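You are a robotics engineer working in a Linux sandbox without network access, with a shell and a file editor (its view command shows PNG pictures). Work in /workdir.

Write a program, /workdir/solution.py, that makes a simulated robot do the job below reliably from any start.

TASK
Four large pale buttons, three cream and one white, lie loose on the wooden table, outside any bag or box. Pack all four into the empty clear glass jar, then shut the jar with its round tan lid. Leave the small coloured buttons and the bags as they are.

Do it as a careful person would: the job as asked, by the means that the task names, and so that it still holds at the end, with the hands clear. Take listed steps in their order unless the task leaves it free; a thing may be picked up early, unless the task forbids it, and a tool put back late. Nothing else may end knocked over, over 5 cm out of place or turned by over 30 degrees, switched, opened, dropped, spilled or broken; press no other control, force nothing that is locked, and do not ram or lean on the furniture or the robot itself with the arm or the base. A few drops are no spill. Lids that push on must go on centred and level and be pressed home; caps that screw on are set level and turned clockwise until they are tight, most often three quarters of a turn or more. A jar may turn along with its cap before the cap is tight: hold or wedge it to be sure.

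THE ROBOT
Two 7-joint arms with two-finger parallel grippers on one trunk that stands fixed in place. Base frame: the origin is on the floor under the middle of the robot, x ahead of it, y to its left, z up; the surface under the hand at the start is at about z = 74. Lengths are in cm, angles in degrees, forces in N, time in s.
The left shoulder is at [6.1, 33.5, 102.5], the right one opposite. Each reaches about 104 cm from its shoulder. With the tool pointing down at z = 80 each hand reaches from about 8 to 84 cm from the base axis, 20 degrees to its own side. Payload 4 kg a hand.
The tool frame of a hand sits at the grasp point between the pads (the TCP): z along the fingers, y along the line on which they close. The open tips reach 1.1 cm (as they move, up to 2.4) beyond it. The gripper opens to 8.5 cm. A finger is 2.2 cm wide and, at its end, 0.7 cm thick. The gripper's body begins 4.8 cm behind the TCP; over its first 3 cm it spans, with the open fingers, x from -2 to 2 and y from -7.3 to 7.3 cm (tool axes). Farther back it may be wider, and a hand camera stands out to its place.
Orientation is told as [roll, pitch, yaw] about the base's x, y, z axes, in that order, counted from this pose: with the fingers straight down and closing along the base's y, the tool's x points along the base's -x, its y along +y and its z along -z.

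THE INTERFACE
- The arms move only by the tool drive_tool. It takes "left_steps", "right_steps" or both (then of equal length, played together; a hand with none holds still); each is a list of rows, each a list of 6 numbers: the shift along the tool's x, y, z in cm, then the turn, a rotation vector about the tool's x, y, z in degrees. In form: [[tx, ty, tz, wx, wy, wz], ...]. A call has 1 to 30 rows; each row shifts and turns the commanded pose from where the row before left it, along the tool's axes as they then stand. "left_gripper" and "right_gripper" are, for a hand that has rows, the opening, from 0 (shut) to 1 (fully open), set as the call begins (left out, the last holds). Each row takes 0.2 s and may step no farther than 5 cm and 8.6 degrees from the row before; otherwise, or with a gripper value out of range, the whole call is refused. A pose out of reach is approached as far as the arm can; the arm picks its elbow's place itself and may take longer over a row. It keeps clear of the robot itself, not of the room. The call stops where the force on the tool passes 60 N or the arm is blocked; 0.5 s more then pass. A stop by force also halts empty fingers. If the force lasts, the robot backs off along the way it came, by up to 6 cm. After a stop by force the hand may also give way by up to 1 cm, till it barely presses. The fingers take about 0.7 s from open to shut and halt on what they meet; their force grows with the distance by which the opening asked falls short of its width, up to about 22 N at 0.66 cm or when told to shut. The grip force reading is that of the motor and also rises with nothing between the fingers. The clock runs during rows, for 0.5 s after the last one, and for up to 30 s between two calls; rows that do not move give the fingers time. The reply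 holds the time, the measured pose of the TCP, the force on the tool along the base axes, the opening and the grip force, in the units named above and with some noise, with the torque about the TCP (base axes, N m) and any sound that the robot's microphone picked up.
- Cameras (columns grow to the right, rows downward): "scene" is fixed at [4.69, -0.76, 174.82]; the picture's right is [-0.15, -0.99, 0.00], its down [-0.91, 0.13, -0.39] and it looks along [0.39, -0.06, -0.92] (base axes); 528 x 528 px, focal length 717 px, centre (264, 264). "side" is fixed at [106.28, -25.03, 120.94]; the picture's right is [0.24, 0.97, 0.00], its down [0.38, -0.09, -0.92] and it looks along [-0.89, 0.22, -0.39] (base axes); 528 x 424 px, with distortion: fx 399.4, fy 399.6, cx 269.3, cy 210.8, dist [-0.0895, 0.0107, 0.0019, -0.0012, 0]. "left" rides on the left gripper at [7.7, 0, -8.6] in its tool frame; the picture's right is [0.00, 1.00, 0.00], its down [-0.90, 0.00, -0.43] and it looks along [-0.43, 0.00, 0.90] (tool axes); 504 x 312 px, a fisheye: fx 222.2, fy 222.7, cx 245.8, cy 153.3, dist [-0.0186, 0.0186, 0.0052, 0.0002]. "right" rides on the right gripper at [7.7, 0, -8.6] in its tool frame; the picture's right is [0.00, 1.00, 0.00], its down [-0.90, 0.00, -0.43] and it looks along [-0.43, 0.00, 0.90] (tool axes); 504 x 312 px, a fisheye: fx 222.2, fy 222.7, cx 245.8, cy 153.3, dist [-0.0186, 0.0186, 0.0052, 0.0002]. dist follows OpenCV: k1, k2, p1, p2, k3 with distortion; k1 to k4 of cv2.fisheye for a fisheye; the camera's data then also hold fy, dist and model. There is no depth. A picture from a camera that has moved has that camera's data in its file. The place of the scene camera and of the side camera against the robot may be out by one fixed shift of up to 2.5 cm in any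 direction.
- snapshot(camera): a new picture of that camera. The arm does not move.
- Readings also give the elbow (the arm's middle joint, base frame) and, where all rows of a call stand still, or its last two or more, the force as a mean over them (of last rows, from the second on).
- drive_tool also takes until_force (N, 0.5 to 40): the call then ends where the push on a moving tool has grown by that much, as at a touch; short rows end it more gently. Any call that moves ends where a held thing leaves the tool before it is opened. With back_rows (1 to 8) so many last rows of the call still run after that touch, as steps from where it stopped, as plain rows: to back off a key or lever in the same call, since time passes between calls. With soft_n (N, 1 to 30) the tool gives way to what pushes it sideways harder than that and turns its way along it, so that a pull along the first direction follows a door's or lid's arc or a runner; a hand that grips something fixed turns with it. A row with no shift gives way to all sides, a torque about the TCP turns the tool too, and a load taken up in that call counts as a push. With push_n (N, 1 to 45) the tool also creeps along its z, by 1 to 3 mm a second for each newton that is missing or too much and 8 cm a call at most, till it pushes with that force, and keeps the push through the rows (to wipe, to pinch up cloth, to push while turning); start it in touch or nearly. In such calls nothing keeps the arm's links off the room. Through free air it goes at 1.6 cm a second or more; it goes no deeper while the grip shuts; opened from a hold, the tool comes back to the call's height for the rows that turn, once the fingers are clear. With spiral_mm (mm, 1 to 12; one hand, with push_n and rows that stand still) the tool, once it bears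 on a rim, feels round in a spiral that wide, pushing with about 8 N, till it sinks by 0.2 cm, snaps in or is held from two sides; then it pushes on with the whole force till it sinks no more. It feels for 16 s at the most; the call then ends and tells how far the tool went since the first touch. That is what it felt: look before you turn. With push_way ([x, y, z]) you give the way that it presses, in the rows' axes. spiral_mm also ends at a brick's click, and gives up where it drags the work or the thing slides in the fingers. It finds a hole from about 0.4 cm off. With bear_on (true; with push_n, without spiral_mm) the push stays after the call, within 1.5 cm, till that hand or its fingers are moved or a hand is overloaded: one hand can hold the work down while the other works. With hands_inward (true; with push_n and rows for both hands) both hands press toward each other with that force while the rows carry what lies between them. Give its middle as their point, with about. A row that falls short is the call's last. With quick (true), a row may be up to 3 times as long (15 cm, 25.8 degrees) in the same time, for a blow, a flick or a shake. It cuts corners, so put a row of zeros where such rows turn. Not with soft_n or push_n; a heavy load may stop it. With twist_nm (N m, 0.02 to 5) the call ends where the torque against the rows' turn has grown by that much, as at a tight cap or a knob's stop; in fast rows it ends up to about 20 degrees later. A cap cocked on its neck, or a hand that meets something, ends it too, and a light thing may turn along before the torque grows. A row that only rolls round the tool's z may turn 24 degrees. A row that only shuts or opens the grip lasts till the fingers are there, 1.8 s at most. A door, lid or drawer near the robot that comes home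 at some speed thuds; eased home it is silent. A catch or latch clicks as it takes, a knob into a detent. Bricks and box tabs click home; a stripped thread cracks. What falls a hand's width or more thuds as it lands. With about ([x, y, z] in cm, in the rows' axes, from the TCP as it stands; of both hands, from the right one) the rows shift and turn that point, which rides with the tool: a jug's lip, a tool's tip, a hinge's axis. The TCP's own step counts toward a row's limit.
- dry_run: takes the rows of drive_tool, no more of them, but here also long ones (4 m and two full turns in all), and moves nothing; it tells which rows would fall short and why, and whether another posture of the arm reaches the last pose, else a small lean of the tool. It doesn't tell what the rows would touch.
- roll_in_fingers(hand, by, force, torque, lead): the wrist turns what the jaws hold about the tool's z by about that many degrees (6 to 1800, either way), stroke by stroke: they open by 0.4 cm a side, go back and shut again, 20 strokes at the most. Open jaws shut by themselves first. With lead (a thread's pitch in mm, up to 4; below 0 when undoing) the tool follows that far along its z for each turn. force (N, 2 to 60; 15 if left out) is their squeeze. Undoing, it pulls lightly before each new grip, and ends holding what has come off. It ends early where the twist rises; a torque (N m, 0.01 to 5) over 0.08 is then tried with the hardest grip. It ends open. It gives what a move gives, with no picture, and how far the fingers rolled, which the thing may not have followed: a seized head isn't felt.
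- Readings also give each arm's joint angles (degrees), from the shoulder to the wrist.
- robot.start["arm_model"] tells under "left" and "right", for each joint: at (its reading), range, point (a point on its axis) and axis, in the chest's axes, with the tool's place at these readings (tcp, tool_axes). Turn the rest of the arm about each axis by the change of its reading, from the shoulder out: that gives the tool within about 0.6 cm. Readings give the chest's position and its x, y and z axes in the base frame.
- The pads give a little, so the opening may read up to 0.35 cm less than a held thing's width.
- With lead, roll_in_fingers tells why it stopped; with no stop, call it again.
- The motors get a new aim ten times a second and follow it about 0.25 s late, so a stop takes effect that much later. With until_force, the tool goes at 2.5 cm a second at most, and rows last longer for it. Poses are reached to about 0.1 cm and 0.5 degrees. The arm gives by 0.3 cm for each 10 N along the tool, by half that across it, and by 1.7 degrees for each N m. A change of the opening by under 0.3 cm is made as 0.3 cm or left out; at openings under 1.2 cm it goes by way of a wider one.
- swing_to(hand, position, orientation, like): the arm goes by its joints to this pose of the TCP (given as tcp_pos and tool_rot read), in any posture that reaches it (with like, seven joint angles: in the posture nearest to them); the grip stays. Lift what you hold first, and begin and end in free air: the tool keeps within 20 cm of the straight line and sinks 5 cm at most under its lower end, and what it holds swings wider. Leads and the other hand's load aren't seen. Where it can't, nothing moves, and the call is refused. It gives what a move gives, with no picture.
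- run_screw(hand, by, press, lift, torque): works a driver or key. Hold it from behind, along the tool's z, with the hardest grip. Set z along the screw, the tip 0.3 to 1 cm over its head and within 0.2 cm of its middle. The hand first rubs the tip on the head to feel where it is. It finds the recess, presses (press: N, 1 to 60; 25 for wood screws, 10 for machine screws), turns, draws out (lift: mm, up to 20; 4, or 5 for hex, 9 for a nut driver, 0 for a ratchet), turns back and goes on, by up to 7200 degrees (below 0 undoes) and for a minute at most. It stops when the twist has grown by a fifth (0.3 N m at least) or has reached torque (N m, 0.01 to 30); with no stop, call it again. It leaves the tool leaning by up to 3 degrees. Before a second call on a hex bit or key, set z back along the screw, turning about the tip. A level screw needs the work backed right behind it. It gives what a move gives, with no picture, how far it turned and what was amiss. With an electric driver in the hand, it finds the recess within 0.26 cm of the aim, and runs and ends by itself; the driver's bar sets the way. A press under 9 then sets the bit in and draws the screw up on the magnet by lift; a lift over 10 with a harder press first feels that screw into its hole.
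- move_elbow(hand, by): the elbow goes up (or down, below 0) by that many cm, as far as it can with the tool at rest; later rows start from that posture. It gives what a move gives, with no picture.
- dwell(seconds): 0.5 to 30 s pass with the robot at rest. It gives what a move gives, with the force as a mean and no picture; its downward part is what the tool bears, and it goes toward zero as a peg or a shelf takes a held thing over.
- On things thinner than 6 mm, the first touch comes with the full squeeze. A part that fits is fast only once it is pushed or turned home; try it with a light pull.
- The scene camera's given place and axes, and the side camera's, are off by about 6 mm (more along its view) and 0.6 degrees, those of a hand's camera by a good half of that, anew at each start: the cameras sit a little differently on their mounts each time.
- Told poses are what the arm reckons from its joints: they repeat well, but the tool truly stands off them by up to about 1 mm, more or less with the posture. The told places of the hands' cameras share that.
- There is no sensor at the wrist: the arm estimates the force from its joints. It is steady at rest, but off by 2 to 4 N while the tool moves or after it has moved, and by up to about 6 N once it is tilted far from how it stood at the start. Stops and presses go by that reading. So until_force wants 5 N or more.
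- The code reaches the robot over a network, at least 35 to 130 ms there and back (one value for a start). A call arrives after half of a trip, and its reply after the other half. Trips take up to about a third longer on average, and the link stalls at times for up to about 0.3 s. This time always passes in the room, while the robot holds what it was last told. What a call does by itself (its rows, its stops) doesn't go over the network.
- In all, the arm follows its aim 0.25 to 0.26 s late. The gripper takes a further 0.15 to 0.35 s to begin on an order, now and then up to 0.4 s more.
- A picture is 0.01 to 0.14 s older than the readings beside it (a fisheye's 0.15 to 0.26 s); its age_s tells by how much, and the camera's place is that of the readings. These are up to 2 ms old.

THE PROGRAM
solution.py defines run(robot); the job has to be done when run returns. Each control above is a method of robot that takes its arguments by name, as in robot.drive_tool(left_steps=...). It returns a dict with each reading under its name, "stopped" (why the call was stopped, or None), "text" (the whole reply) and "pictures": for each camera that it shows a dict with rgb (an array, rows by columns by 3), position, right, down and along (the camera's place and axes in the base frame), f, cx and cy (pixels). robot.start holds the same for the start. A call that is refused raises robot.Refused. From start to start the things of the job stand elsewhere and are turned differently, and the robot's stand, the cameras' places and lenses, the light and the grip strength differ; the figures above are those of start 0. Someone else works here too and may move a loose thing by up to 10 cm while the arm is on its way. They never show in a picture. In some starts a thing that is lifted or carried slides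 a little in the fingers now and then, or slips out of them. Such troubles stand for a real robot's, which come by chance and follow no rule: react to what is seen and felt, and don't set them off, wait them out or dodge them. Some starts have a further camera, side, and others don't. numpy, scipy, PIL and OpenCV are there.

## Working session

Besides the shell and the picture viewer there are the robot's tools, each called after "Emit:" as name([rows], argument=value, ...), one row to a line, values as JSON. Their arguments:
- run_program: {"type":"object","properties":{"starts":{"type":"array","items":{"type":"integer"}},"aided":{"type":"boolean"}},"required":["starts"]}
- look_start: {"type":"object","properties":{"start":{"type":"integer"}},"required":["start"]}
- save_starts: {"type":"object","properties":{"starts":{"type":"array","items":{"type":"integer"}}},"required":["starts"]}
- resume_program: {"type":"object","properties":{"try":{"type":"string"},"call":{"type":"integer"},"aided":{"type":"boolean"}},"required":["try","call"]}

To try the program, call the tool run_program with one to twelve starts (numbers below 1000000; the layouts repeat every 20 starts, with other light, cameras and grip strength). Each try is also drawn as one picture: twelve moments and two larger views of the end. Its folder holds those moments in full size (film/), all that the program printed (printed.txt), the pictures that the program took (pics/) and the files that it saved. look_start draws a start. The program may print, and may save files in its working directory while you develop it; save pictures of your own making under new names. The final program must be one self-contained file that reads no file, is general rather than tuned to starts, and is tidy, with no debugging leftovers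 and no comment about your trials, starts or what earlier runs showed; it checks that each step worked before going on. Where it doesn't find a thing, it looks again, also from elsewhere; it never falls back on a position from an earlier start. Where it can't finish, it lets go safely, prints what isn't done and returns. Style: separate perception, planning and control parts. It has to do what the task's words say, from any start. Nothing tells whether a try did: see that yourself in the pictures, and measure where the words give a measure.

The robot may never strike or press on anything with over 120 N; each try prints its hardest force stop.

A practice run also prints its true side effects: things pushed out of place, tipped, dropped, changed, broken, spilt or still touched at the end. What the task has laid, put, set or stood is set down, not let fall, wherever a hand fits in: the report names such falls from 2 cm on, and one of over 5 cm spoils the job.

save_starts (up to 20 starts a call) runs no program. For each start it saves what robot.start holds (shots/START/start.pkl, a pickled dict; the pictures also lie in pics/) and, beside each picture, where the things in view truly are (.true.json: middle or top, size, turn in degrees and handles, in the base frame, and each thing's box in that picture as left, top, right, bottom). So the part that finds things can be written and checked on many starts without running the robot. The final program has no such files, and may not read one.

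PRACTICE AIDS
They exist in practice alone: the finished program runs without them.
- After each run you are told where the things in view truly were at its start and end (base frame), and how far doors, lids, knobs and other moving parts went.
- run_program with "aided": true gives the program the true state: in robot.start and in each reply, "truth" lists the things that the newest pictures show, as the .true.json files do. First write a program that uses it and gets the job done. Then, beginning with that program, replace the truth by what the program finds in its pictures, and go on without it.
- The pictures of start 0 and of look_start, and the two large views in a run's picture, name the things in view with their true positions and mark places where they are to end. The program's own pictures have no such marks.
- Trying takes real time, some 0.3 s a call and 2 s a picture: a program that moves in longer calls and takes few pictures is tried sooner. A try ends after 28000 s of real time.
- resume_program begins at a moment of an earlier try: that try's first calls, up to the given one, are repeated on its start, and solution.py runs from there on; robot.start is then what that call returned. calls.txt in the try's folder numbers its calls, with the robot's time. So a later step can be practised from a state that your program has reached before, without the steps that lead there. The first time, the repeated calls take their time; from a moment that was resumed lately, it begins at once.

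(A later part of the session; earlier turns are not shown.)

View /workdir/v/scenes0.png

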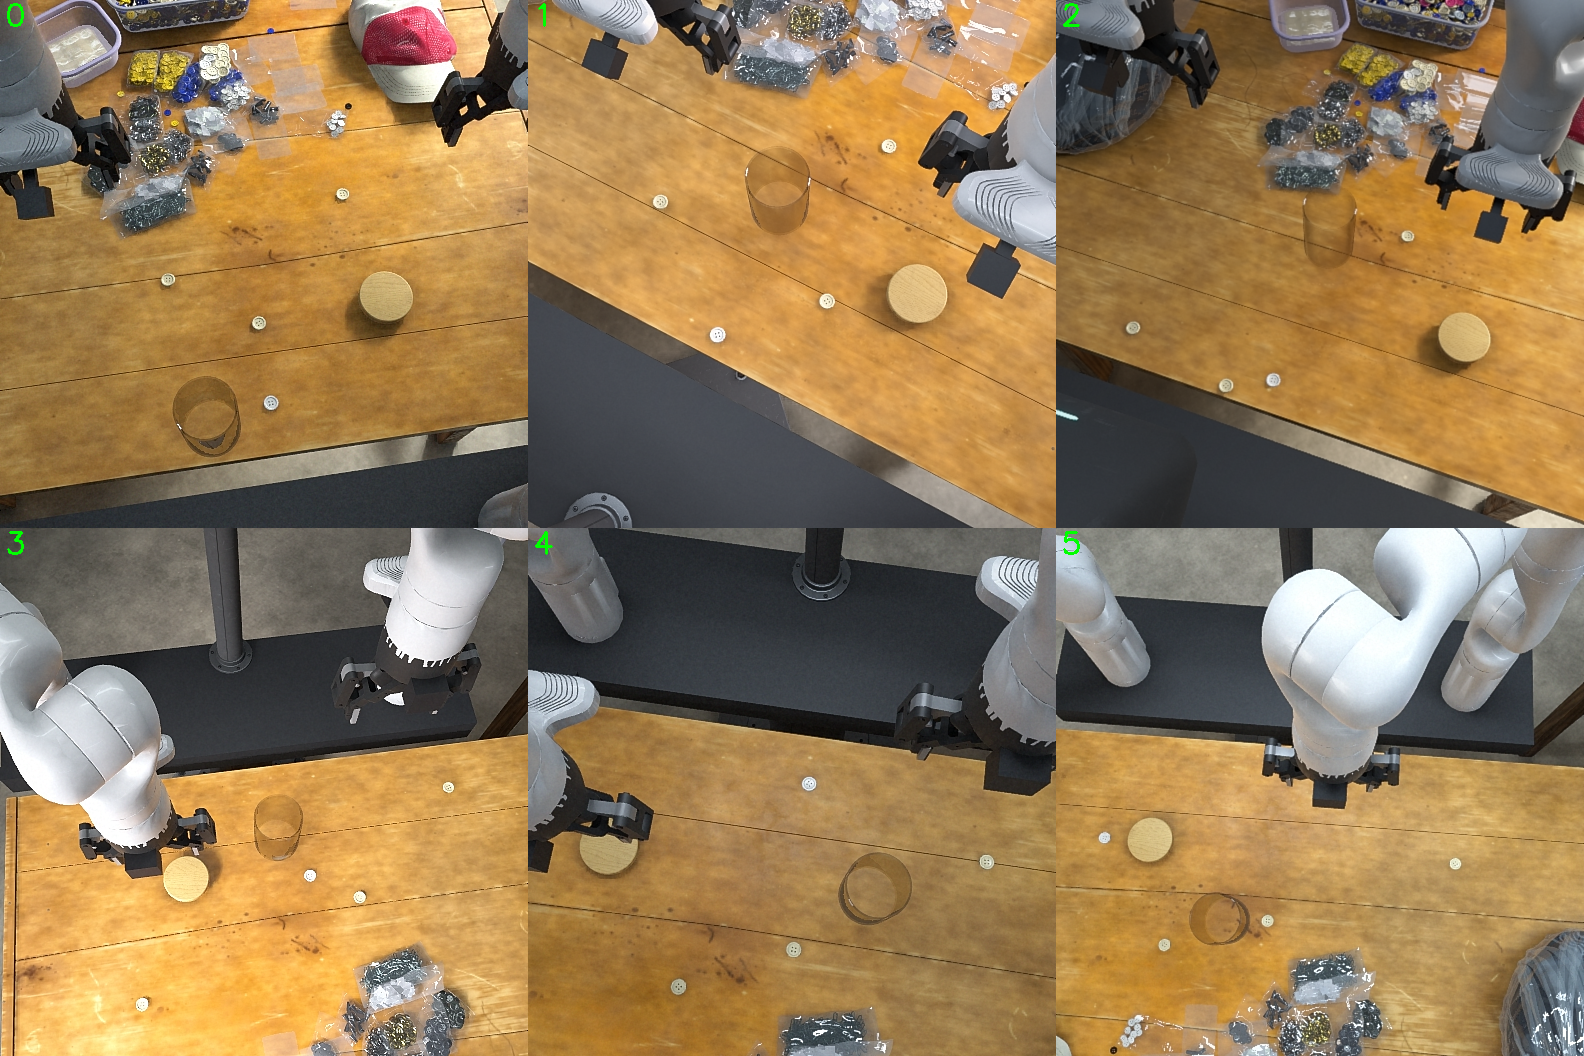

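View /workdir/v/scenes6.png

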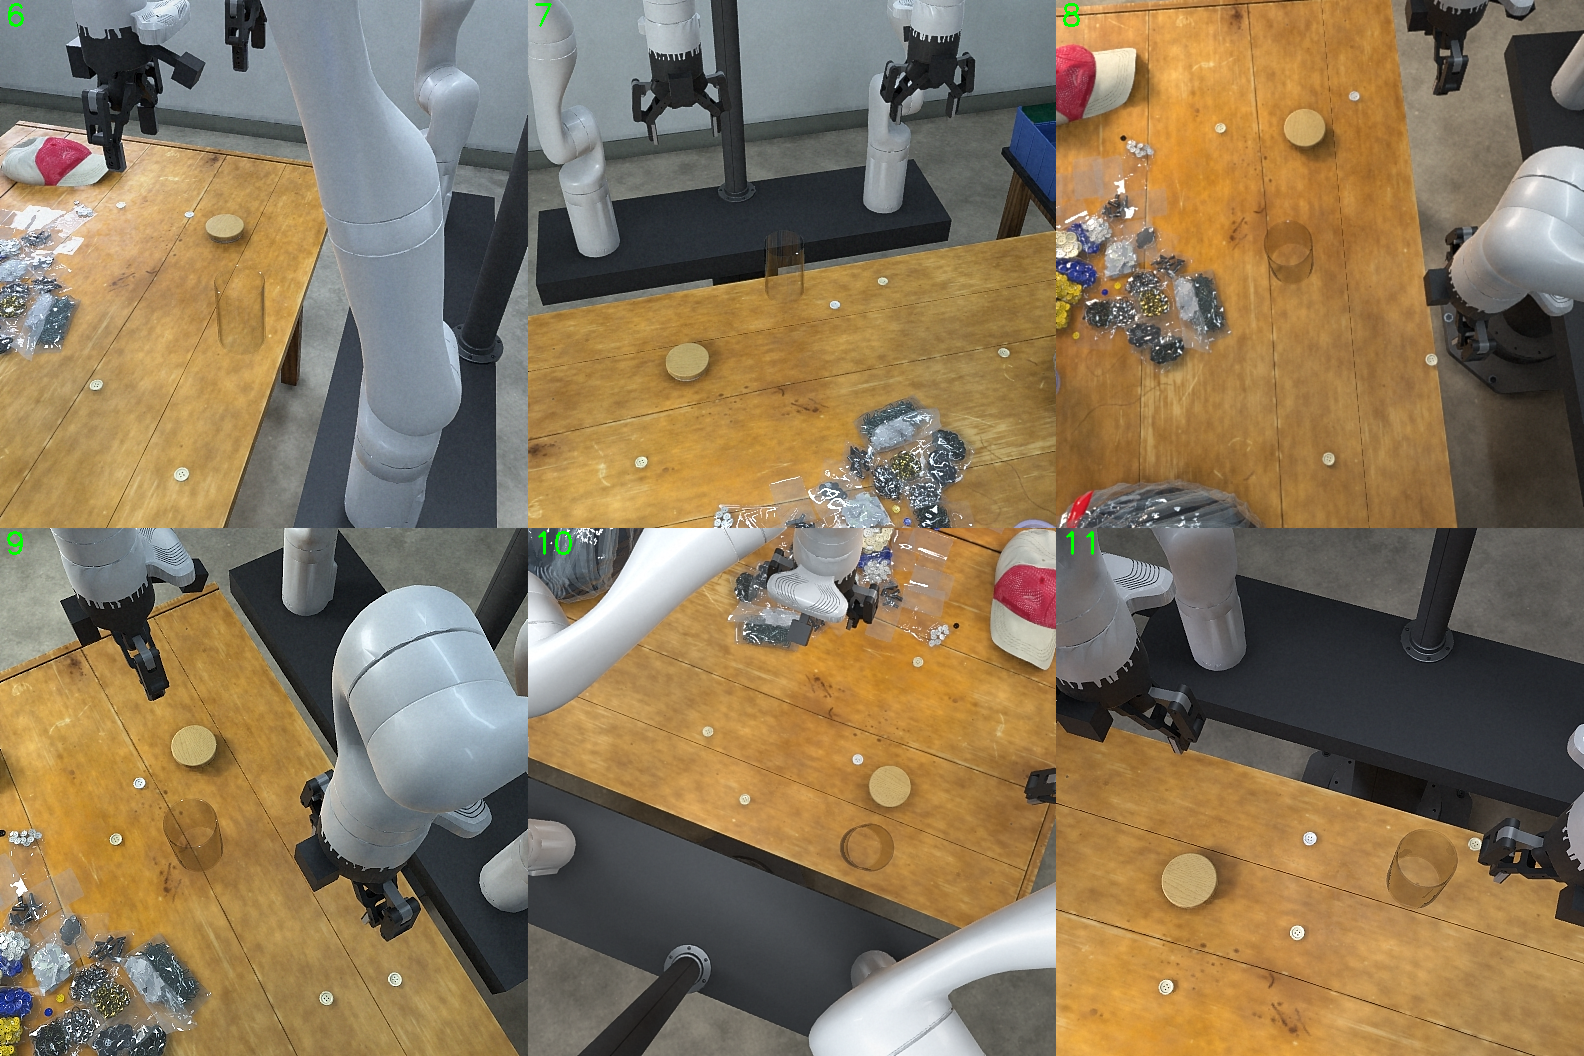

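View /workdir/v/scenes12.png

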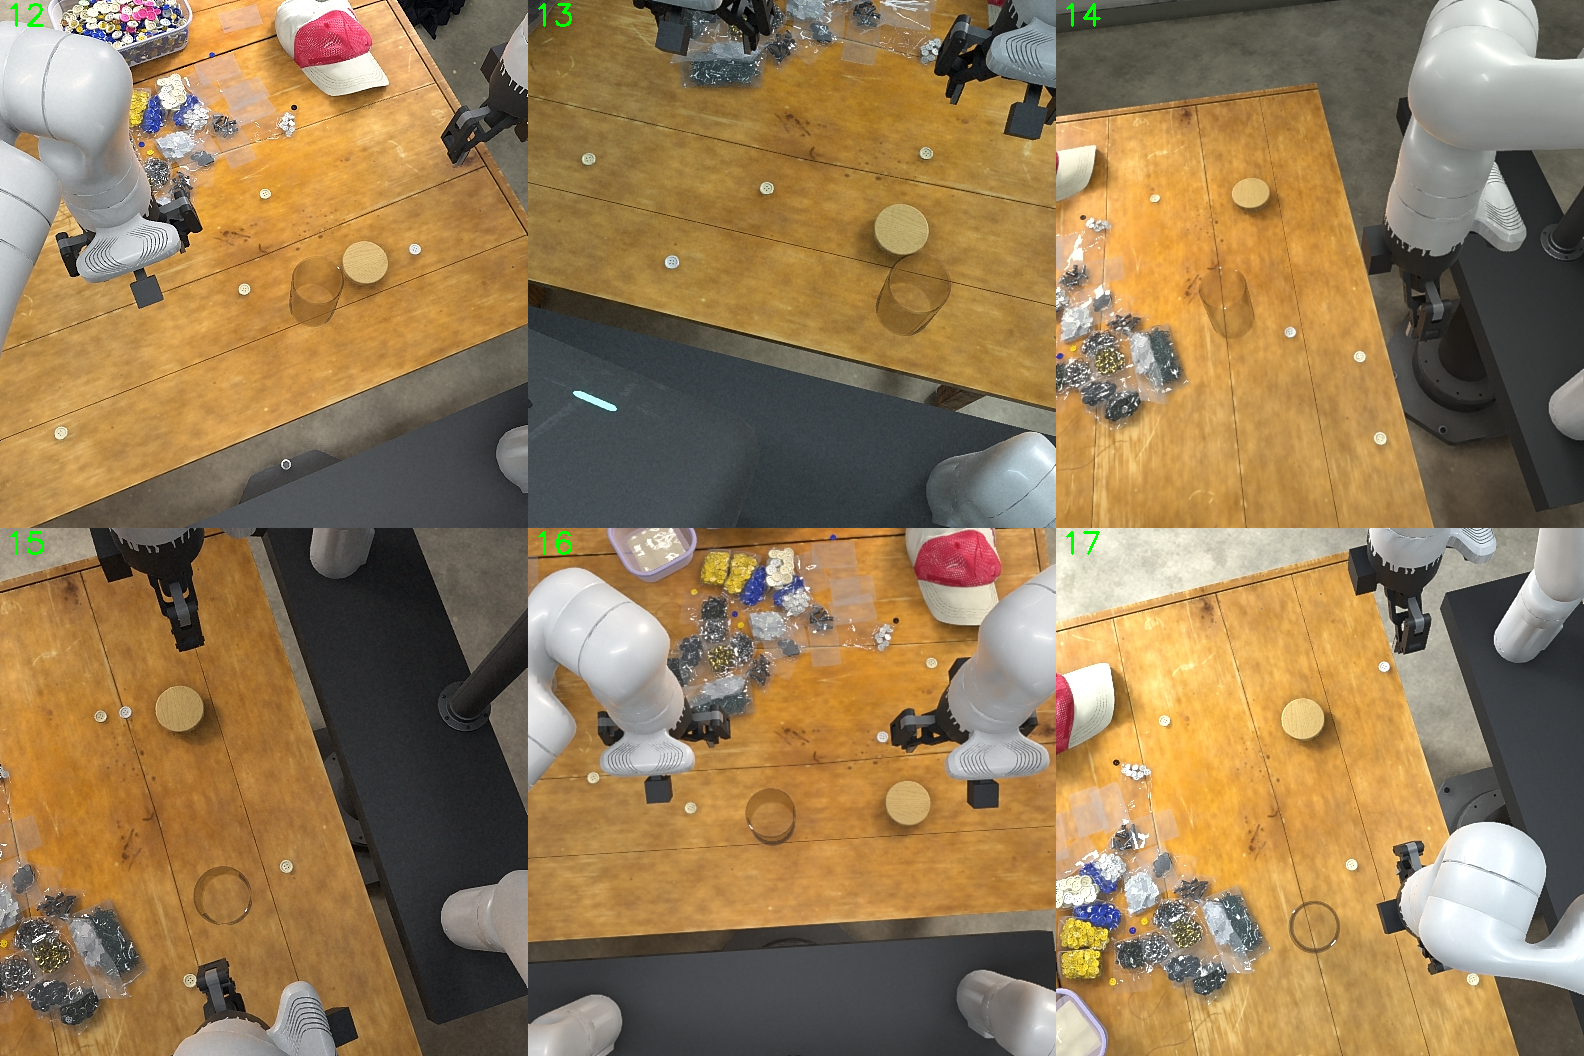

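```bash
cd /workdir; python3 -c "
import pickle,numpy as np,cv2
ims=[]
for i in range(6):
    s=pickle.load(open(f'shots/{i}/start.pkl','rb'))
    row=[]
    for c in ['left','right','side']:
        im=s['pictures'][c]['rgb'][:,:,::-1].copy()
        if c=='side': im=cv2.resize(im,(389,312))
        cv2.putText(im,str(i),(5,25),0,1,(0,255,0),2)
        row.append(im)
    ims.append(np.hstack(row))
cv2.imwrite('v/h0.png',np.vstack(ims[:3]))
cv2.imwrite('v/h1.png',np.vstack(ims[3:]))
for i in range(20):
    s=pickle.load(open(f'shots/{i}/start.pkl','rb'))
    print(i,[(c,s['pictures'][c]['rgb'].shape,s['pictures'][c]['f'],s['pictures'][c]['cx'],s['pictures'][c]['cy'],s['pictures'][c].get('model')) for c in ['left','right']],s['left_tool_rot'],s['right_tool_rot'],s['pictures']['side']['position'], s['chest position'])
"
```

```text
0 [('left', (312, 504, 3), 222.2, 245.8, 153.3, 'fisheye'), ('right', (312, 504, 3), 222.2, 245.8, 153.3, 'fisheye')] [0.0, -0.2, 0.0] [0.0, 0.0, 0.0] [106.28 -25.03 120.94] [0.01, -0.0, 102.47]
1 [('left', (312, 504, 3), 222.2, 245.8, 153.3, 'fisheye'), ('right', (312, 504, 3), 222.2, 245.8, 153.3, 'fisheye')] [0.0, 0.1, 0.0] [0.0, 0.0, 0.0] [124.63 -51.26 141.45] [0.01, 0.01, 102.48]
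2 [('left', (312, 504, 3), 222.2, 245.8, 153.3, 'fisheye'), ('right', (312, 504, 3), 222.2, 245.8, 153.3, 'fisheye')] [0.0, 0.0, 0.0] [0.0, 0.0, -0.1] [104.09  16.56 115.85] [0.02, -0.01, 102.48]
3 [('left', (312, 504, 3), 222.2, 245.8, 153.3, 'fisheye'), ('right', (312, 504, 3), 222.2, 245.8, 153.3, 'fisheye')] [0.0, 0.0, 0.0] [0.0, 0.0, 0.0] [ 82.31  75.33 122.24] [-0.01, -0.0, 102.48]
4 [('left', (312, 504, 3), 222.2, 245.8, 153.3, 'fisheye'), ('right', (312, 504, 3), 222.2, 245.8, 153.3, 'fisheye')] [-0.1, 0.0, 0.1] [0.0, 0.0, 0.0] [ 56.22  76.08 111.92] [0.01, -0.01, 102.46]
5 [('left', (312, 504, 3), 222.2, 245.8, 153.3, 'fisheye'), ('right', (312, 504, 3), 222.2, 245.8, 153.3, 'fisheye')] [0.1, 0.0, 0.0] [0.0, 0.0, 0.0] [113.69  10.47 128.82] [0.0, 0.01, 102.47]
6 [('left', (312, 504, 3), 222.2, 245.8, 153.3, 'fisheye'), ('right', (312, 504, 3), 222.2, 245.8, 153.3, 'fisheye')] [0.0, 0.0, 0.0] [0.0, 0.0, 0.0] [ 86.13 -69.74 112.7 ] [-0.0, -0.02, 102.48]
7 [('left', (312, 504, 3), 222.2, 245.8, 153.3, 'fisheye'), ('right', (312, 504, 3), 222.2, 245.8, 153.3, 'fisheye')] [0.0, 0.0, 0.0] [0.0, 0.0, 0.0] [121.03  20.06 128.17] [0.0, 0.02, 102.48]
8 [('left', (312, 504, 3), 222.2, 245.8, 153.3, 'fisheye'), ('right', (312, 504, 3), 222.2, 245.8, 153.3, 'fisheye')] [-0.2, 0.1, 0.2] [0.0, 0.0, 0.0] [ 28.39 -86.8  121.02] [0.01, 0.01, 102.5]
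9 [('left', (312, 504, 3), 222.2, 245.8, 153.3, 'fisheye'), ('right', (312, 504, 3), 222.2, 245.8, 153.3, 'fisheye')] [-0.1, 0.0, 0.1] [-0.1, 0.0, 0.0] [146.59  22.3  128.8 ] [0.0, 0.01, 102.49]
10 [('left', (312, 504, 3), 222.2, 245.8, 153.3, 'fisheye'), ('right', (312, 504, 3), 222.2, 245.8, 153.3, 'fisheye')] [0.0, 0.0, 0.0] [0.0, 0.0, 0.0] [ 95.64 -56.54 130.09] [-0.0, -0.0, 102.49]
11 [('left', (312, 504, 3), 222.2, 245.8, 153.3, 'fisheye'), ('right', (312, 504, 3), 222.2, 245.8, 153.3, 'fisheye')] [0.0, 0.0, 0.1] [0.0, -0.1, 0.0] [ 77.98  60.06 126.09] [-0.0, 0.0, 102.49]
12 [('left', (312, 504, 3), 222.2, 245.8, 153.3, 'fisheye'), ('right', (312, 504, 3), 222.2, 245.8, 153.3, 'fisheye')] [0.0, -0.1, 0.0] [-0.1, 0.0, -0.1] [ 68.02 -75.49 120.79] [-0.01, 0.02, 102.49]
13 [('left', (312, 504, 3), 222.2, 245.8, 153.3, 'fisheye'), ('right', (312, 504, 3), 222.2, 245.8, 153.3, 'fisheye')] [0.0, 0.0, 0.1] [0.0, 0.0, 0.0] [ 78.    69.32 111.96] [-0.0, -0.01, 102.49]
14 [('left', (312, 504, 3), 222.2, 245.8, 153.3, 'fisheye'), ('right', (312, 504, 3), 222.2, 245.8, 153.3, 'fisheye')] [0.0, 0.0, 0.0] [0.0, 0.0, 0.0] [111.66  46.13 126.18] [-0.01, 0.01, 102.48]
15 [('left', (312, 504, 3), 222.2, 245.8, 153.3, 'fisheye'), ('right', (312, 504, 3), 222.2, 245.8, 153.3, 'fisheye')] [0.0, -0.1, 0.1] [-0.1, 0.1, 0.1] [106.67 -23.31 117.86] [0.01, -0.01, 102.47]
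16 [('left', (312, 504, 3), 222.2, 245.8, 153.3, 'fisheye'), ('right', (312, 504, 3), 222.2, 245.8, 153.3, 'fisheye')] [0.0, 0.0, 0.0] [0.1, 0.0, 0.0] [ 72.15  78.23 133.24] [0.0, 0.01, 102.48]
17 [('left', (312, 504, 3), 222.2, 245.8, 153.3, 'fisheye'), ('right', (312, 504, 3), 222.2, 245.8, 153.3, 'fisheye')] [0.0, 0.0, 0.0] [0.0, -0.1, 0.0] [ 23.6   76.7  117.18] [-0.0, 0.01, 102.46]
18 [('left', (312, 504, 3), 222.2, 245.8, 153.3, 'fisheye'), ('right', (312, 504, 3), 222.2, 245.8, 153.3, 'fisheye')] [0.0, 0.1, -0.1] [0.0, -0.1, 0.0] [116.33   1.96 118.57] [-0.01, -0.01, 102.47]
19 [('left', (312, 504, 3), 222.2, 245.8, 153.3, 'fisheye'), ('right', (312, 504, 3), 222.2, 245.8, 153.3, 'fisheye')] [0.0, 0.0, 0.0] [0.0, 0.0, 0.1] [ 75.05  74.88 125.94] [-0.0, 0.0, 102.46]
```

View /workdir/v/h0.png

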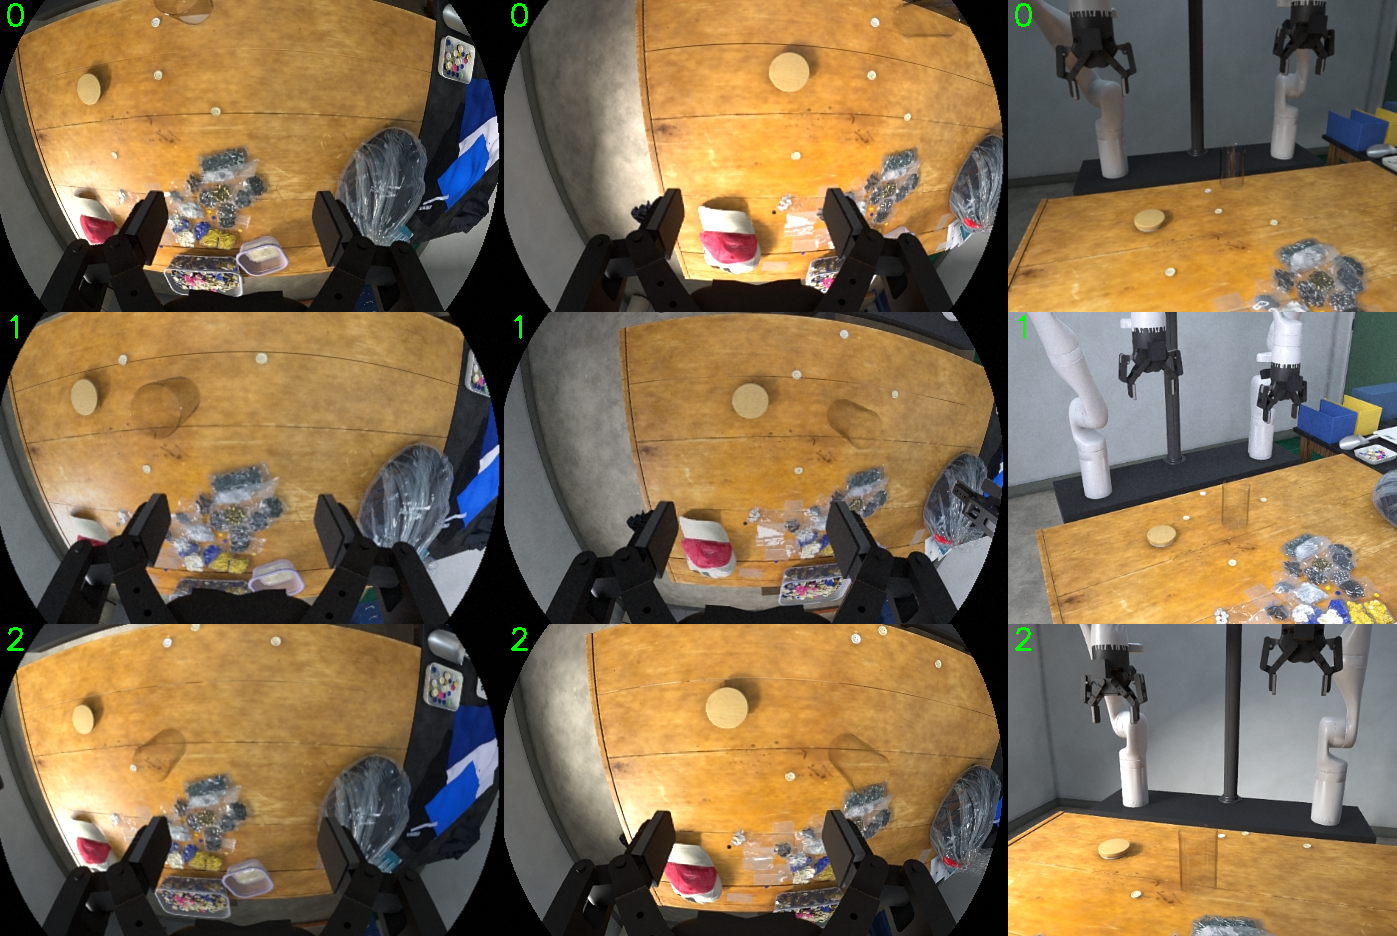

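```bash
cd /workdir; cat > explib.py <<'EOF'
import numpy as np, pickle, time
from scipy.spatial.transform import Rotation as Rot
R0=np.diag([-1.,1.,-1.])
def rot_of(rpy): return Rot.from_euler('xyz',rpy,degrees=True).as_matrix()@R0
class H:
    def __init__(s,robot,side,log):
        s.r=robot;s.side=side;s.log=log;s.last=robot.start
    @property
    def p(s): return np.array(s.last[s.side+'_tcp_pos'],float)
    @property
    def R(s): return rot_of(s.last[s.side+'_tool_rot'])
    def rows(s,p,R,step=4.5,turn=8):
        p0,Ra=s.p,s.R
        rv=Rot.from_matrix(Ra.T@R).as_rotvec()
        n=int(max(1,np.ceil(np.linalg.norm(p-p0)/step),np.ceil(np.degrees(np.linalg.norm(rv))/turn)))
        out=[]
        for i in range(n):
            Ri=Ra@Rot.from_rotvec(rv*i/n).as_matrix()
            out.append([float(v) for v in np.r_[Ri.T@(p-p0)/n,np.degrees(rv)/n]])
        return out
    def drive(s,rows,grip=None,tag='',**kw):
        a={s.side+'_steps':rows}
        if grip is not None:a[s.side+'_gripper']=grip
        t=time.time()
        s.last=r=s.r.drive_tool(**a,**kw)
        k=s.side
        print(tag,'t',r['time'],r[k+'_tcp_pos'],r[k+'_tool_rot'],'F',r[k+'_contact_force'],'op',r[k+'_opening'],r[k+'_gripper_force'],'stop',r['stopped'],list(r.get('pictures',{})),'%.1f'%(time.time()-t))
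        return r
    def go(s,p,rpy=(0,0,0),grip=None,step=4.5,tag='',**kw):
        rows=s.rows(np.array(p,float),rot_of(rpy),step)
        for i in range(0,len(rows),30):
            r=s.drive(rows[i:i+30],grip,tag,**kw)
            if r['stopped']:break
        return r
    def grip(s,g,n=1,tag='grip'): return s.drive([[0]*6]*n,g,tag)
    def snap(s,tag,cam=None):
        r=s.r.snapshot(camera=cam or s.side)
        s.log.append((tag,s.side,r));return r
def things(r,name): return [t for t in r['truth'] if t['name']==name] if isinstance(r['truth'],list) else [t for t in r['truth']['things'] if t['name']==name]
EOF
cat explib.py > solution.py; cat >> solution.py <<'EOF'
def run(robot):
    log=[]
    try:
        print(str(robot.start['truth'])[:1500])
        print([a for a in dir(robot) if not a.startswith('_')])
        h=H(robot,'right',log)
        b=np.array([39.1,-3.9]);jar=np.array([24.8,4.7]);lid=np.array([40.,-23.])
        r=h.go([*lid,95],tag='over lid');print(r['text']);print(r.keys())
        r=h.snap('lid95');print(r['text']);print(r.keys())
        h.go([*lid,85]);h.snap('lid85')
        h.go([*lid,80]);h.snap('lid80')
        h.go([lid[0]-9,lid[1],79],(0,-35,0));h.snap('lidside')
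        h.go([lid[0]-9,lid[1],90],(0,0,0))
        h.go([*b,90],grip=0.42);h.snap('b90')
        h.go([*b,82]);h.snap('b82')
        h.go([*b,78]);h.snap('b78')
        r=h.go([*b,75],step=0.3,until_force=6,tag='touch');print(r['text'])
        h.go(h.p+[0,0,0.25])
        h.snap('b_down')
        h.grip(0);h.snap('b_grip')
        h.go([*b,95]);h.snap('b_lift')
        h.go([*(jar+[7.7,0]),98]);h.snap('jar_top')
        h.go([*jar,93]);h.snap('jar93')
        h.go([*jar,89]);h.snap('jar89')
        r=h.go([*jar,82],step=0.3,until_force=6,tag='touchjar');print(r['text'])
        h.snap('jar_in');h.snap('side','side')
        h.go(h.p+[0,0,0.7])
        r=h.grip(0.29);print(r['text']);h.snap('released')
        h.go([*jar,95]);h.snap('after')
        h.go([*(jar+[7.7,0]),92]);h.snap('after2')
        h.go([*lid,95],grip=1)
        h.go([*lid,78])
        h.go([*lid,75.8],step=0.3,until_force=6,tag='lid down')
        h.snap('lid_down')
        h.grip(0);h.snap('lid_grip')
        h.go([*lid,95]);h.snap('lid_lift');h.snap('side','side')
        h.go([*jar,95]);h.snap('lid_over');h.snap('side','side')
        h.go([*jar,90]);h.snap('lid_over2')
        r=h.go([*jar,86],step=0.2,until_force=8,tag='lid touch');print(r['text'])
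        h.snap('lid_touch')
        print(things(r,'lid') if 'truth' in r else None)
        for f in (10,20,30,40):
            r=h.drive([[0]*6]*6,tag='push%d'%f,push_n=f);print(r['text'])
            r=h.snap('push');print(things(r,'lid'),things(r,'glass storage jar'))
        h.grip(1)
        h.go(h.p+[0,0,8]);h.snap('end');h.snap('side','side')
    finally:
        pickle.dump(log,open('log.pkl','wb'))
EOF
```

```text
(no output)
```

Emit:
run_program(starts=[0], aided=true)

```text
start 0: the program ran to its end; ended at 63 s after 66 calls; force stops 0; side effects: none; picture: runs/002_start0/film.png
truly, at the start (base frame, cm): large button middle [58.7, -20.2, 74.2], turned 89.0 degrees; glass storage jar middle [24.8, 4.7, 80.6], turned 65.0 degrees; large button middle [27.1, -3.9, 74.2], turned -175.0 degrees; large button middle [48.0, 8.8, 74.2], turned -97.0 degrees; large button middle [39.1, -3.9, 74.2], turned -152.0 degrees; lid middle [40.0, -23.0, 75.0], turned 90.0 degrees; bag of safety pins middle [60.6, 10.6, 74.7], turned 90.0 degrees; bag of white labels middle [62.9, 11.3, 75.1], turned 90.0 degrees
truly, at the end (base frame, cm): large button middle [58.7, -20.2, 74.2], turned 89.0 degrees; glass storage jar middle [24.8, 4.7, 80.6], turned 65.0 degrees; large button middle [27.1, -3.9, 74.2], turned -175.0 degrees; large button middle [48.0, 8.8, 74.2], turned -97.0 degrees; large button middle [39.1, -4.3, 74.2], turned -156.0 degrees; lid middle [24.8, 4.7, 87.5], turned 90.0 degrees; bag of safety pins middle [60.6, 10.6, 74.7], turned 90.0 degrees; bag of white labels middle [62.9, 11.3, 75.1], turned 90.0 degrees
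me: 56.7
left_tcp_pos: [43.58, 14.8, 112.91]
left_tool_rot: [0.0, -0.2, 0.0]
left_contact_force: [0.6, 1.3, -0.7]
left_mean force: [0.62, 1.27, -0.68]
left_torque: [-0.29, 0.06, 0.07]
left_opening: 8.53
left_gripper_force: 0.1
left_joint angles: [7.7, 15.9, -25.4, 74.2, 6.9, 91.3, 147.9]
left_elbow: [17.29, 32.09, 143.0]
right_tcp_pos: [24.83, 4.72, 88.34]
right_tool_rot: [0.1, -0.2, -0.3]
right_contact_force: [-2.1, -6.6, 29.7]
right_mean force: [-2.12, -6.49, 28.83]
right_torque: [-0.07, -0.03, 0.08]
right_opening: 8.0
right_gripper_force: 21.4
right_joint angles: [27.9, 38.2, -54.9, 104.2, 37.1, 57.4, 81.5]
right_elbow: [29.0, -21.69, 135.9]
right joints allow a turn about the tool's z of: [320.0, -120.0]
chest position: [-0.02, -0.02, 102.47]
chest axes: [[1.0, 0.0, 0.0003], [0.0, 1.0, 0.0002], [-0.0003, -0.0002, 1.0]]
[{'name': 'lid', 'centre': [24.8, 4.7, 87.6], 'size': [8.0, 8.0, 2.0], 'yaw': 90.0, 'tilt': 0, 'foot_top_z': [86.6, 88.6]}] [{'name': 'glass storage jar', 'centre': [24.8, 4.7, 80.6], 'size': [8.0, 8.0, 13.1], 'yaw': 65.0, 'tilt': 0, 'foot_top_z': [74.0, 87.1]}]
push40 t 59.2 [24.84, 4.8, 87.87] [-0.4, -0.4, -0.3] F [-1.1, -4.9, 33.5] op 8.79 19.5 stop None [] 4.0
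time: 59.2
left_tcp_pos: [43.58, 14.81, 112.91]
left_tool_rot: [0.0, -0.2, 0.0]
left_contact_force: [0.6, 1.3, -0.7]
left_mean force: [0.63, 1.25, -0.67]
left_torque: [-0.29, 0.04, 0.07]
left_opening: 8.53
left_gripper_force: 0.0
left_joint angles: [7.7, 15.9, -25.4, 74.2, 6.9, 91.3, 147.9]
left_elbow: [17.29, 32.09, 143.0]
right_tcp_pos: [24.84, 4.8, 87.87]
right_tool_rot: [-0.4, -0.4, -0.3]
right_contact_force: [-1.1, -4.9, 33.5]
right_mean force: [-1.66, -5.85, 35.12]
right_torque: [-0.44, -0.03, 0.08]
right_opening: 8.79
right_gripper_force: 19.5
right_joint angles: [28.8, 38.8, -54.2, 104.0, 37.6, 57.5, 81.0]
right_elbow: [29.1, -21.2, 135.59]
right joints allow a turn about the tool's z of: [320.0, -120.0]
chest position: [-0.02, -0.01, 102.47]
chest axes: [[1.0, 0.0, 0.0003], [0.0, 1.0, 0.0001], [-0.0003, -0.0001, 1.0]]
[{'name': 'lid', 'centre': [24.8, 4.7, 87.6], 'size': [8.0, 8.0, 2.0], 'yaw': 90.0, 'tilt': 0, 'foot_top_z': [86.5, 88.6]}] [{'name': 'glass storage jar', 'centre': [24.8, 4.7, 80.6], 'size': [8.0, 8.0, 13.1], 'yaw': 65.0, 'tilt': 0, 'foot_top_z': [74.0, 87.1]}]
grip t 61.1 [24.87, 4.93, 88.27] [0.0, -0.4, -0.3] F [-0.9, -0.6, -0.1] op 8.53 0.1 stop None [] 2.1
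 t 62.8 [24.87, 4.62, 94.24] [-0.3, 0.5, 0.2] F [-1.0, -1.2, 0.1] op 8.53 0.0 stop None [] 1.4
```

```bash
cd /workdir; ls runs/002_start0 runs/002_start0/pics; cat runs/002_start0/printed.txt | grep -v '^left_\|^chest' | cut -c1-400 | head -150
```

```text
runs/002_start0:
calls.txt
film
film.png
log.pkl
pics
printed.txt
solution.py

runs/002_start0/pics:
000_left.json
000_left.png
000_right.json
000_right.png
000_scene.json
000_scene.png
000_side.json
000_side.png
002_right.json
002_right.png
004_right.json
004_right.png
006_right.json
006_right.png
009_right.json
009_right.png
012_right.json
012_right.png
015_right.json
015_right.png
017_right.json
017_right.png
020_right.json
020_right.png
023_right.json
023_right.png
025_right.json
025_right.png
027_right.json
027_right.png
030_right.json
030_right.png
032_right.json
032_right.png
035_right.json
035_right.png
036_side.json
036_side.png
039_right.json
039_right.png
041_right.json
041_right.png
044_right.json
044_right.png
049_right.json
049_right.png
051_right.json
051_right.png
053_right.json
053_right.png
054_side.json
054_side.png
057_right.json
057_right.png
058_side.json
058_side.png
060_right.json
060_right.png
062_right.json
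062_right.png
065_right.json
065_right.png
067_right.json
067_right.png
069_right.json
069_right.png
072_right.json
072_right.png
075_right.json
075_right.png
076_side.json
076_side.png
[{'name': 'large button', 'centre': [58.7, -20.2, 74.2], 'size': [2.1, 2.0, 0.4], 'yaw': 89.0, 'tilt': 0, 'foot_top_z': [74.0, 74.4]}, {'name': 'glass storage jar', 'centre': [24.8, 4.7, 80.6], 'size': [8.0, 8.0, 13.1], 'yaw': 65.0, 'tilt': 0, 'foot_top_z': [74.0, 87.1]}, {'name': 'large button', 'centre': [27.1, -3.9, 74.2], 'size': [2.1, 2.0, 0.4], 'yaw': -175.0, 'tilt': 0, 'foot_top_z': [74.0, 
['Refused', 'start']
over lid t 1.4 [39.93, -23.02, 94.93] [-0.1, 0.0, 0.0] F [1.0, -0.7, 3.2] op 8.53 0.2 stop None [] 1.4
time: 1.4
right_tcp_pos: [39.93, -23.02, 94.93]
right_tool_rot: [-0.1, 0.0, 0.0]
right_contact_force: [1.0, -0.7, 3.2]
right_torque: [-0.03, 0.16, -0.07]
right_opening: 8.53
right_gripper_force: 0.2
right_joint angles: [-35.5, 32.7, -76.4, 109.7, 35.1, 66.3, 125.7]
right_elbow: [23.5, -46.71, 138.19]
right joints allow a turn about the tool's z of: [340.0, -90.0]
dict_keys(['stopped', 'text', 'time', 'left_tcp_pos', 'left_tool_rot', 'left_contact_force', 'left_torque', 'left_opening', 'left_gripper_force', 'left_joint angles', 'left_elbow', 'right_tcp_pos', 'right_tool_rot', 'right_contact_force', 'right_torque', 'right_opening', 'right_gripper_force', 'right_joint angles', 'right_elbow', "right joints allow a turn about the tool's z of", 'chest position',
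taken
dict_keys(['stopped', 'text', 'taken', 'truth', 'pictures'])
 t 2.7 [40.0, -22.91, 85.06] [0.0, 0.1, 0.1] F [-0.8, -0.6, 1.7] op 8.53 0.0 stop None [] 1.2
 t 4.0 [39.96, -22.98, 79.98] [0.0, 0.0, 0.0] F [0.3, -1.4, 1.4] op 8.53 0.0 stop None [] 1.1
 t 6.2 [35.65, -22.99, 79.56] [0.1, -16.9, -0.2] F [-0.8, -0.9, 1.1] op 8.53 0.1 stop None [] 2.1
 t 8.4 [30.96, -23.02, 89.96] [0.1, -0.4, 0.1] F [1.0, -0.3, 0.1] op 8.53 0.2 stop None [] 2.0
 t 10.2 [39.13, -3.9, 89.88] [-0.1, 0.2, 0.0] F [-0.3, -0.5, -0.6] op 3.6 0.0 stop None [] 1.7
 t 11.3 [39.01, -3.82, 82.01] [-0.1, 0.2, 0.0] F [1.0, -1.5, 0.9] op 3.6 0.2 stop None [] 1.0
 t 12.2 [39.21, -4.03, 77.97] [-0.2, -0.3, -0.1] F [-1.4, -0.9, 0.5] op 3.6 0.1 stop None [] 0.8
touch t 14.5 [39.17, -3.87, 76.28] [0.3, 0.0, 0.0] F [-1.1, -1.0, 2.1] op 3.6 0.0 stop stopped in row 8 (right hand): the force on the tool changed by as much as was asked; the commanded pose now lies on the row's line, as far along as the tool got [] 1.9
time: 14.5
right_tcp_pos: [39.17, -3.87, 76.28]
right_tool_rot: [0.3, 0.0, 0.0]
right_contact_force: [-1.1, -1.0, 2.1]
right_torque: [-0.04, -0.21, -0.04]
right_opening: 3.6
right_gripper_force: 0.0
right_joint angles: [11.3, 52.6, -47.6, 106.3, 53.7, 46.5, 92.2]
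right_elbow: [38.68, -27.29, 128.39]
right joints allow a turn about the tool's z of: [360.0, -100.0]
stopped in row 8 (right hand): the force on the tool changed by as much as was asked; the commanded pose now lies on the row's line, as far along as the tool got
 t 15.3 [39.13, -3.89, 76.52] [0.3, -0.1, 0.0] F [-1.0, -1.8, 0.5] op 3.6 0.0 stop None [] 0.7
grip t 17.0 [39.16, -3.86, 76.75] [0.0, -0.1, 0.0] F [-0.9, -2.2, 4.7] op 0.0 12.2 stop None [] 1.8
 t 18.0 [39.08, -3.96, 83.97] [0.0, -0.2, 0.0] F [-1.3, -1.6, -0.8] op 0.0 17.2 stop stopped in row 3 (right hand): the held thing left the tool; the commanded pose is now the measured one [] 1.3
 t 20.3 [32.52, 4.67, 97.97] [-0.1, -0.1, 0.0] F [0.2, -1.1, 1.5] op 0.0 16.7 stop None [] 2.3
 t 22.4 [24.79, 4.74, 92.98] [-0.1, -0.1, 0.0] F [0.8, -0.2, 0.2] op 0.0 16.7 stop None [] 2.0
 t 23.4 [24.79, 4.69, 89.03] [0.1, 0.0, -0.1] F [-0.8, -0.3, 0.3] op 0.0 17.4 stop None [] 1.0
touchjar t 27.8 [24.81, 4.73, 84.21] [0.1, 0.0, -0.1] F [-0.4, -0.7, 1.3] op 0.0 17.2 stop stopped in row 19 (right hand): the force on the tool changed by as much as was asked; the commanded pose now lies on the row's line, as far along as the tool got [] 4.6
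time: 27.8
right_tcp_pos: [24.81, 4.73, 84.21]
right_tool_rot: [0.1, 0.0, -0.1]
right_contact_force: [-0.4, -0.7, 1.3]
right_torque: [0.01, -0.03, 0.03]
right_opening: 0.0
right_gripper_force: 17.2
right_joint angles: [29.7, 42.2, -52.3, 106.9, 42.1, 52.4, 77.7]
right_elbow: [30.61, -19.91, 134.0]
right joints allow a turn about the tool's z of: [330.0, -120.0]
stopped in row 19 (right hand): the force on the tool changed by as much as was asked; the commanded pose now lies on the row's line, as far along as the tool got
 t 28.8 [24.75, 4.71, 84.89] [0.2, 0.0, -0.1] F [-0.5, -1.0, -0.7] op 0.0 17.2 stop None [] 0.9
grip t 30.0 [24.77, 4.77, 85.18] [0.3, 0.0, -0.1] F [-0.6, -2.5, 5.1] op 2.35 0.1 stop None [] 1.3
time: 30.0
right_tcp_pos: [24.77, 4.77, 85.18]
right_tool_rot: [0.3, 0.0, -0.1]
right_contact_force: [-0.6, -2.5, 5.1]
right_mean force: [-0.54, -1.72, 2.82]
right_torque: [0.23, 0.05, -0.01]
right_opening: 2.35
right_gripper_force: 0.1
right_joint angles: [29.1, 41.3, -53.2, 106.5, 41.2, 53.4, 78.4]
right_elbow: [30.29, -20.4, 134.4]
right joints allow a turn about the tool's z of: [330.0, -120.0]
 t 31.4 [24.83, 4.62, 94.72] [0.0, -0.1, -0.1] F [0.3, -2.0, 0.0] op 2.49 0.0 stop None [] 1.3
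 t 33.2 [32.39, 4.74, 92.04] [0.0, 0.4, 0.5] F [-0.5, -1.5, 1.1] op 2.49 0.1 stop None [] 1.6
 t 36.1 [39.99, -23.0, 95.04] [-0.1, -0.1, -0.3] F [-0.4, -0.5, 0.6] op 8.53 0.0 stop None [] 2.4
 t 37.5 [40.0, -22.94, 78.02] [0.1, -0.1, 0.1] F [-1.0, -2.8, 0.5] op 8.53 0.1 stop None [] 1.3
lid down t 39.7 [40.03, -23.07, 75.75] [-0.1, -0.1, 0.0] F [-1.4, -1.9, 1.5] op 8.53 0.1 stop None [] 2.0
grip t 41.7 [40.02, -23.07, 75.77] [0.0, -0.1, 0.0] F [-1.8, -1.8, 1.3] op 8.0 21.5 stop None [] 2.1
 t 43.5 [40.0, -22.94, 95.02] [0.0, 0.0, 0.1] F [-1.5, -0.7, -0.2] op 8.0 22.0 stop None [] 2.3
 t 46.7 [24.86, 4.73, 95.02] [0.0, 0.1, 0.1] F [-1.2, -1.4, -0.7] op 8.0 21.5 stop None [] 4.0
 t 47.9 [24.82, 4.67, 90.0] [0.0, 0.1, 0.2] F [0.5, 0.3, 1.9] op 8.0 21.7 stop None [] 1.4
lid touch t 51.0 [24.83, 4.71, 88.43] [0.1, 0.1, -0.4] F [-0.8, -1.8, 2.7] op 8.0 21.6 stop stopped in row 12 (right hand): the force on the tool changed by as much as was asked; the commanded pose now lies on the row's line, as far along as the tool got [] 4.1
time: 51.0
right_tcp_pos: [24.83, 4.71, 88.43]
right_tool_rot: [0.1, 0.1, -0.4]
right_contact_force: [-0.8, -1.8, 2.7]
right_torque: [0.17, -0.1, 0.06]
right_opening: 8.0
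right_gripper_force: 21.6
right_joint angles: [27.6, 38.3, -55.1, 104.0, 36.8, 57.7, 81.8]
right_elbow: [29.1, -21.81, 135.81]
right joints allow a turn about the tool's z of: [320.0, -120.0]
stopped in row 12 (right hand): the force on the tool changed by as much as was asked; the commanded pose now lies on the row's line, as far along as the tool got
[{'name': 'lid', 'centre': [24.8, 4.7, 87.6], 'size': [8.0, 8.0, 2.0], 'yaw': 90.0, 'tilt': 0, 'foot_top_z': [86.6, 88.7]}]
push10 t 52.9 [24.83, 4.7, 88.4] [0.1, 0.0, -0.4] F [-0.7, -1.7, 10.1] op 8.0 21.9 stop None [] 2.7
time: 52.9
right_tcp_pos: [24.83, 4.7, 88.4]
right_tool_rot: [0.1, 0.0, -0.4]
right_contact_force: [-0.7, -1.7, 10.1]
right_mean force: [-0.66, -1.7, 9.25]
right_torque: [0.07, -0.06, -0.01]
right_opening: 8.0
right_gripper_force: 21.9
right_joint angles: [27.7, 38.2, -55.0, 104.1, 36.9, 57.5, 81.7]
right_elbow: [29.1, -21.81, 135.81]
right joints allow a turn about the tool's z of: [320.0, -120.0]
[{'name': 'lid', 'centre': [24.8, 4.7, 87.6], 'size': [8.0, 8.0, 2.0], 'yaw': 90.0, 'tilt': 0, 'foot_top_z': [86.6, 88.7]}] [{'name': 'glass storage jar', 'centre': [24.8, 4.7, 80.6], 'size': [8.0, 8.0, 13.1], 'yaw': 64.0, 'tilt': 0, 'foot_top_z': [74.0, 87.1]}]
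push20 t 54.8 [24.82, 4.71, 88.39] [0.1, -0.1, -0.4] F [-1.3, -3.6, 20.2] op 8.0 21.7 stop None [] 2.9
time: 54.8
right_tcp_pos: [24.82, 4.71, 88.39]
right_tool_rot: [0.1, -0.1, -0.4]
right_contact_force: [-1.3, -3.6, 20.2]
right_mean force: [-1.36, -4.03, 18.65]
right_torque: [-0.39, -0.02, 0.02]
right_opening: 8.0
right_gripper_force: 21.7
right_joint angles: [27.8, 38.2, -54.9, 104.2, 37.0, 57.4, 81.6]
right_elbow: [29.02, -21.8, 135.89]
right joints allow a turn about the tool's z of: [320.0, -120.0]
[{'name': 'lid', 'centre': [24.8, 4.7, 87.6], 'size': [8.0, 8.0, 2.0], 'yaw': 90.0, 'tilt': 0, 'foot_top_z': [86.6, 88.6]}] [{'name': 'glass storage jar', 'centre': [24.8, 4.7, 80.6], 'size': [8.0, 8.0, 13.1], 'yaw': 64.0, 'tilt': 0, 'foot_top_z': [74.0, 87.1]}]
push30 t 56.7 [24.83, 4.72, 88.34] [0.1, -0.2, -0.3] F [-2.1, -6.6, 29.7] op 8.0 21.4 stop None [] 2.8
time: 56.7
right_tcp_pos: [24.83, 4.72, 88.34]
right_tool_rot: [0.1, -0.2, -0.3]
right_contact_force: [-2.1, -6.6, 29.7]
right_mean force: [-2.12, -6.49, 28.83]
right_torque: [-0.07, -0.03, 0.08]
right_opening: 8.0
right_gripper_force: 21.4
right_joint angles: [27.9, 38.2, -54.9, 104.2, 37.1, 57.4, 81.5]
right_elbow: [29.0, -21.69, 135.9]
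right joints allow a turn about the tool's z of: [320.0, -120.0]
[{'name': 'lid', 'centre': [24.8, 4.7, 87.6], 'size': [8.0, 8.0, 2.0], 'yaw': 90.0, 'tilt': 0, 'foot_top_z': [86.6, 88.6]}] [{'name': 'glass storage jar', 'centre': [24.8, 4.7, 80.6], 'size': [8.0, 8.0, 13.1], 'yaw': 65.0, 'tilt': 0, 'foot_top_z': [74.0, 87.1]}]
push40 t 59.2 [24.84, 4.8, 87.87] [-0.4, -0.4, -0.3] F [-1.1, -4.9, 33.5] op 8.79 19.5 stop None [] 4.0
time: 59.2
right_tcp_pos: [24.84, 4.8, 87.87]
right_tool_rot: [-0.4, -0.4, -0.3]
right_contact_force: [-1.1, -4.9, 33.5]
right_mean force: [-1.66, -5.85, 35.12]
right_torque: [-0.44, -0.03, 0.08]
right_opening: 8.79
right_gripper_force: 19.5
right_joint angles: [28.8, 38.8, -54.2, 104.0, 37.6, 57.5, 81.0]
right_elbow: [29.1, -21.2, 135.59]
right joints allow a turn about the tool's z of: [320.0, -120.0]
[{'name': 'lid', 'centre': [24.8, 4.7, 87.6], 'size': [8.0, 8.0, 2.0], 'yaw': 90.0, 'tilt': 0, 'foot_top_z': [86.5, 88.6]}] [{'name': 'glass storage jar', 'centre': [24.8, 4.7, 80.6], 'size': [8.0, 8.0, 13.1], 'yaw': 65.0, 'tilt': 0, 'foot_top_z': [74.0, 87.1]}]
grip t 61.1 [24.87, 4.93, 88.27] [0.0, -0.4, -0.3] F [-0.9, -0.6, -0.1] op 8.53 0.1 stop None [] 2.1
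 t 62.8 [24.87, 4.62, 94.24] [-0.3, 0.5, 0.2] F [-1.0, -1.2, 0.1] op 8.53 0.0 stop None [] 1.4
```

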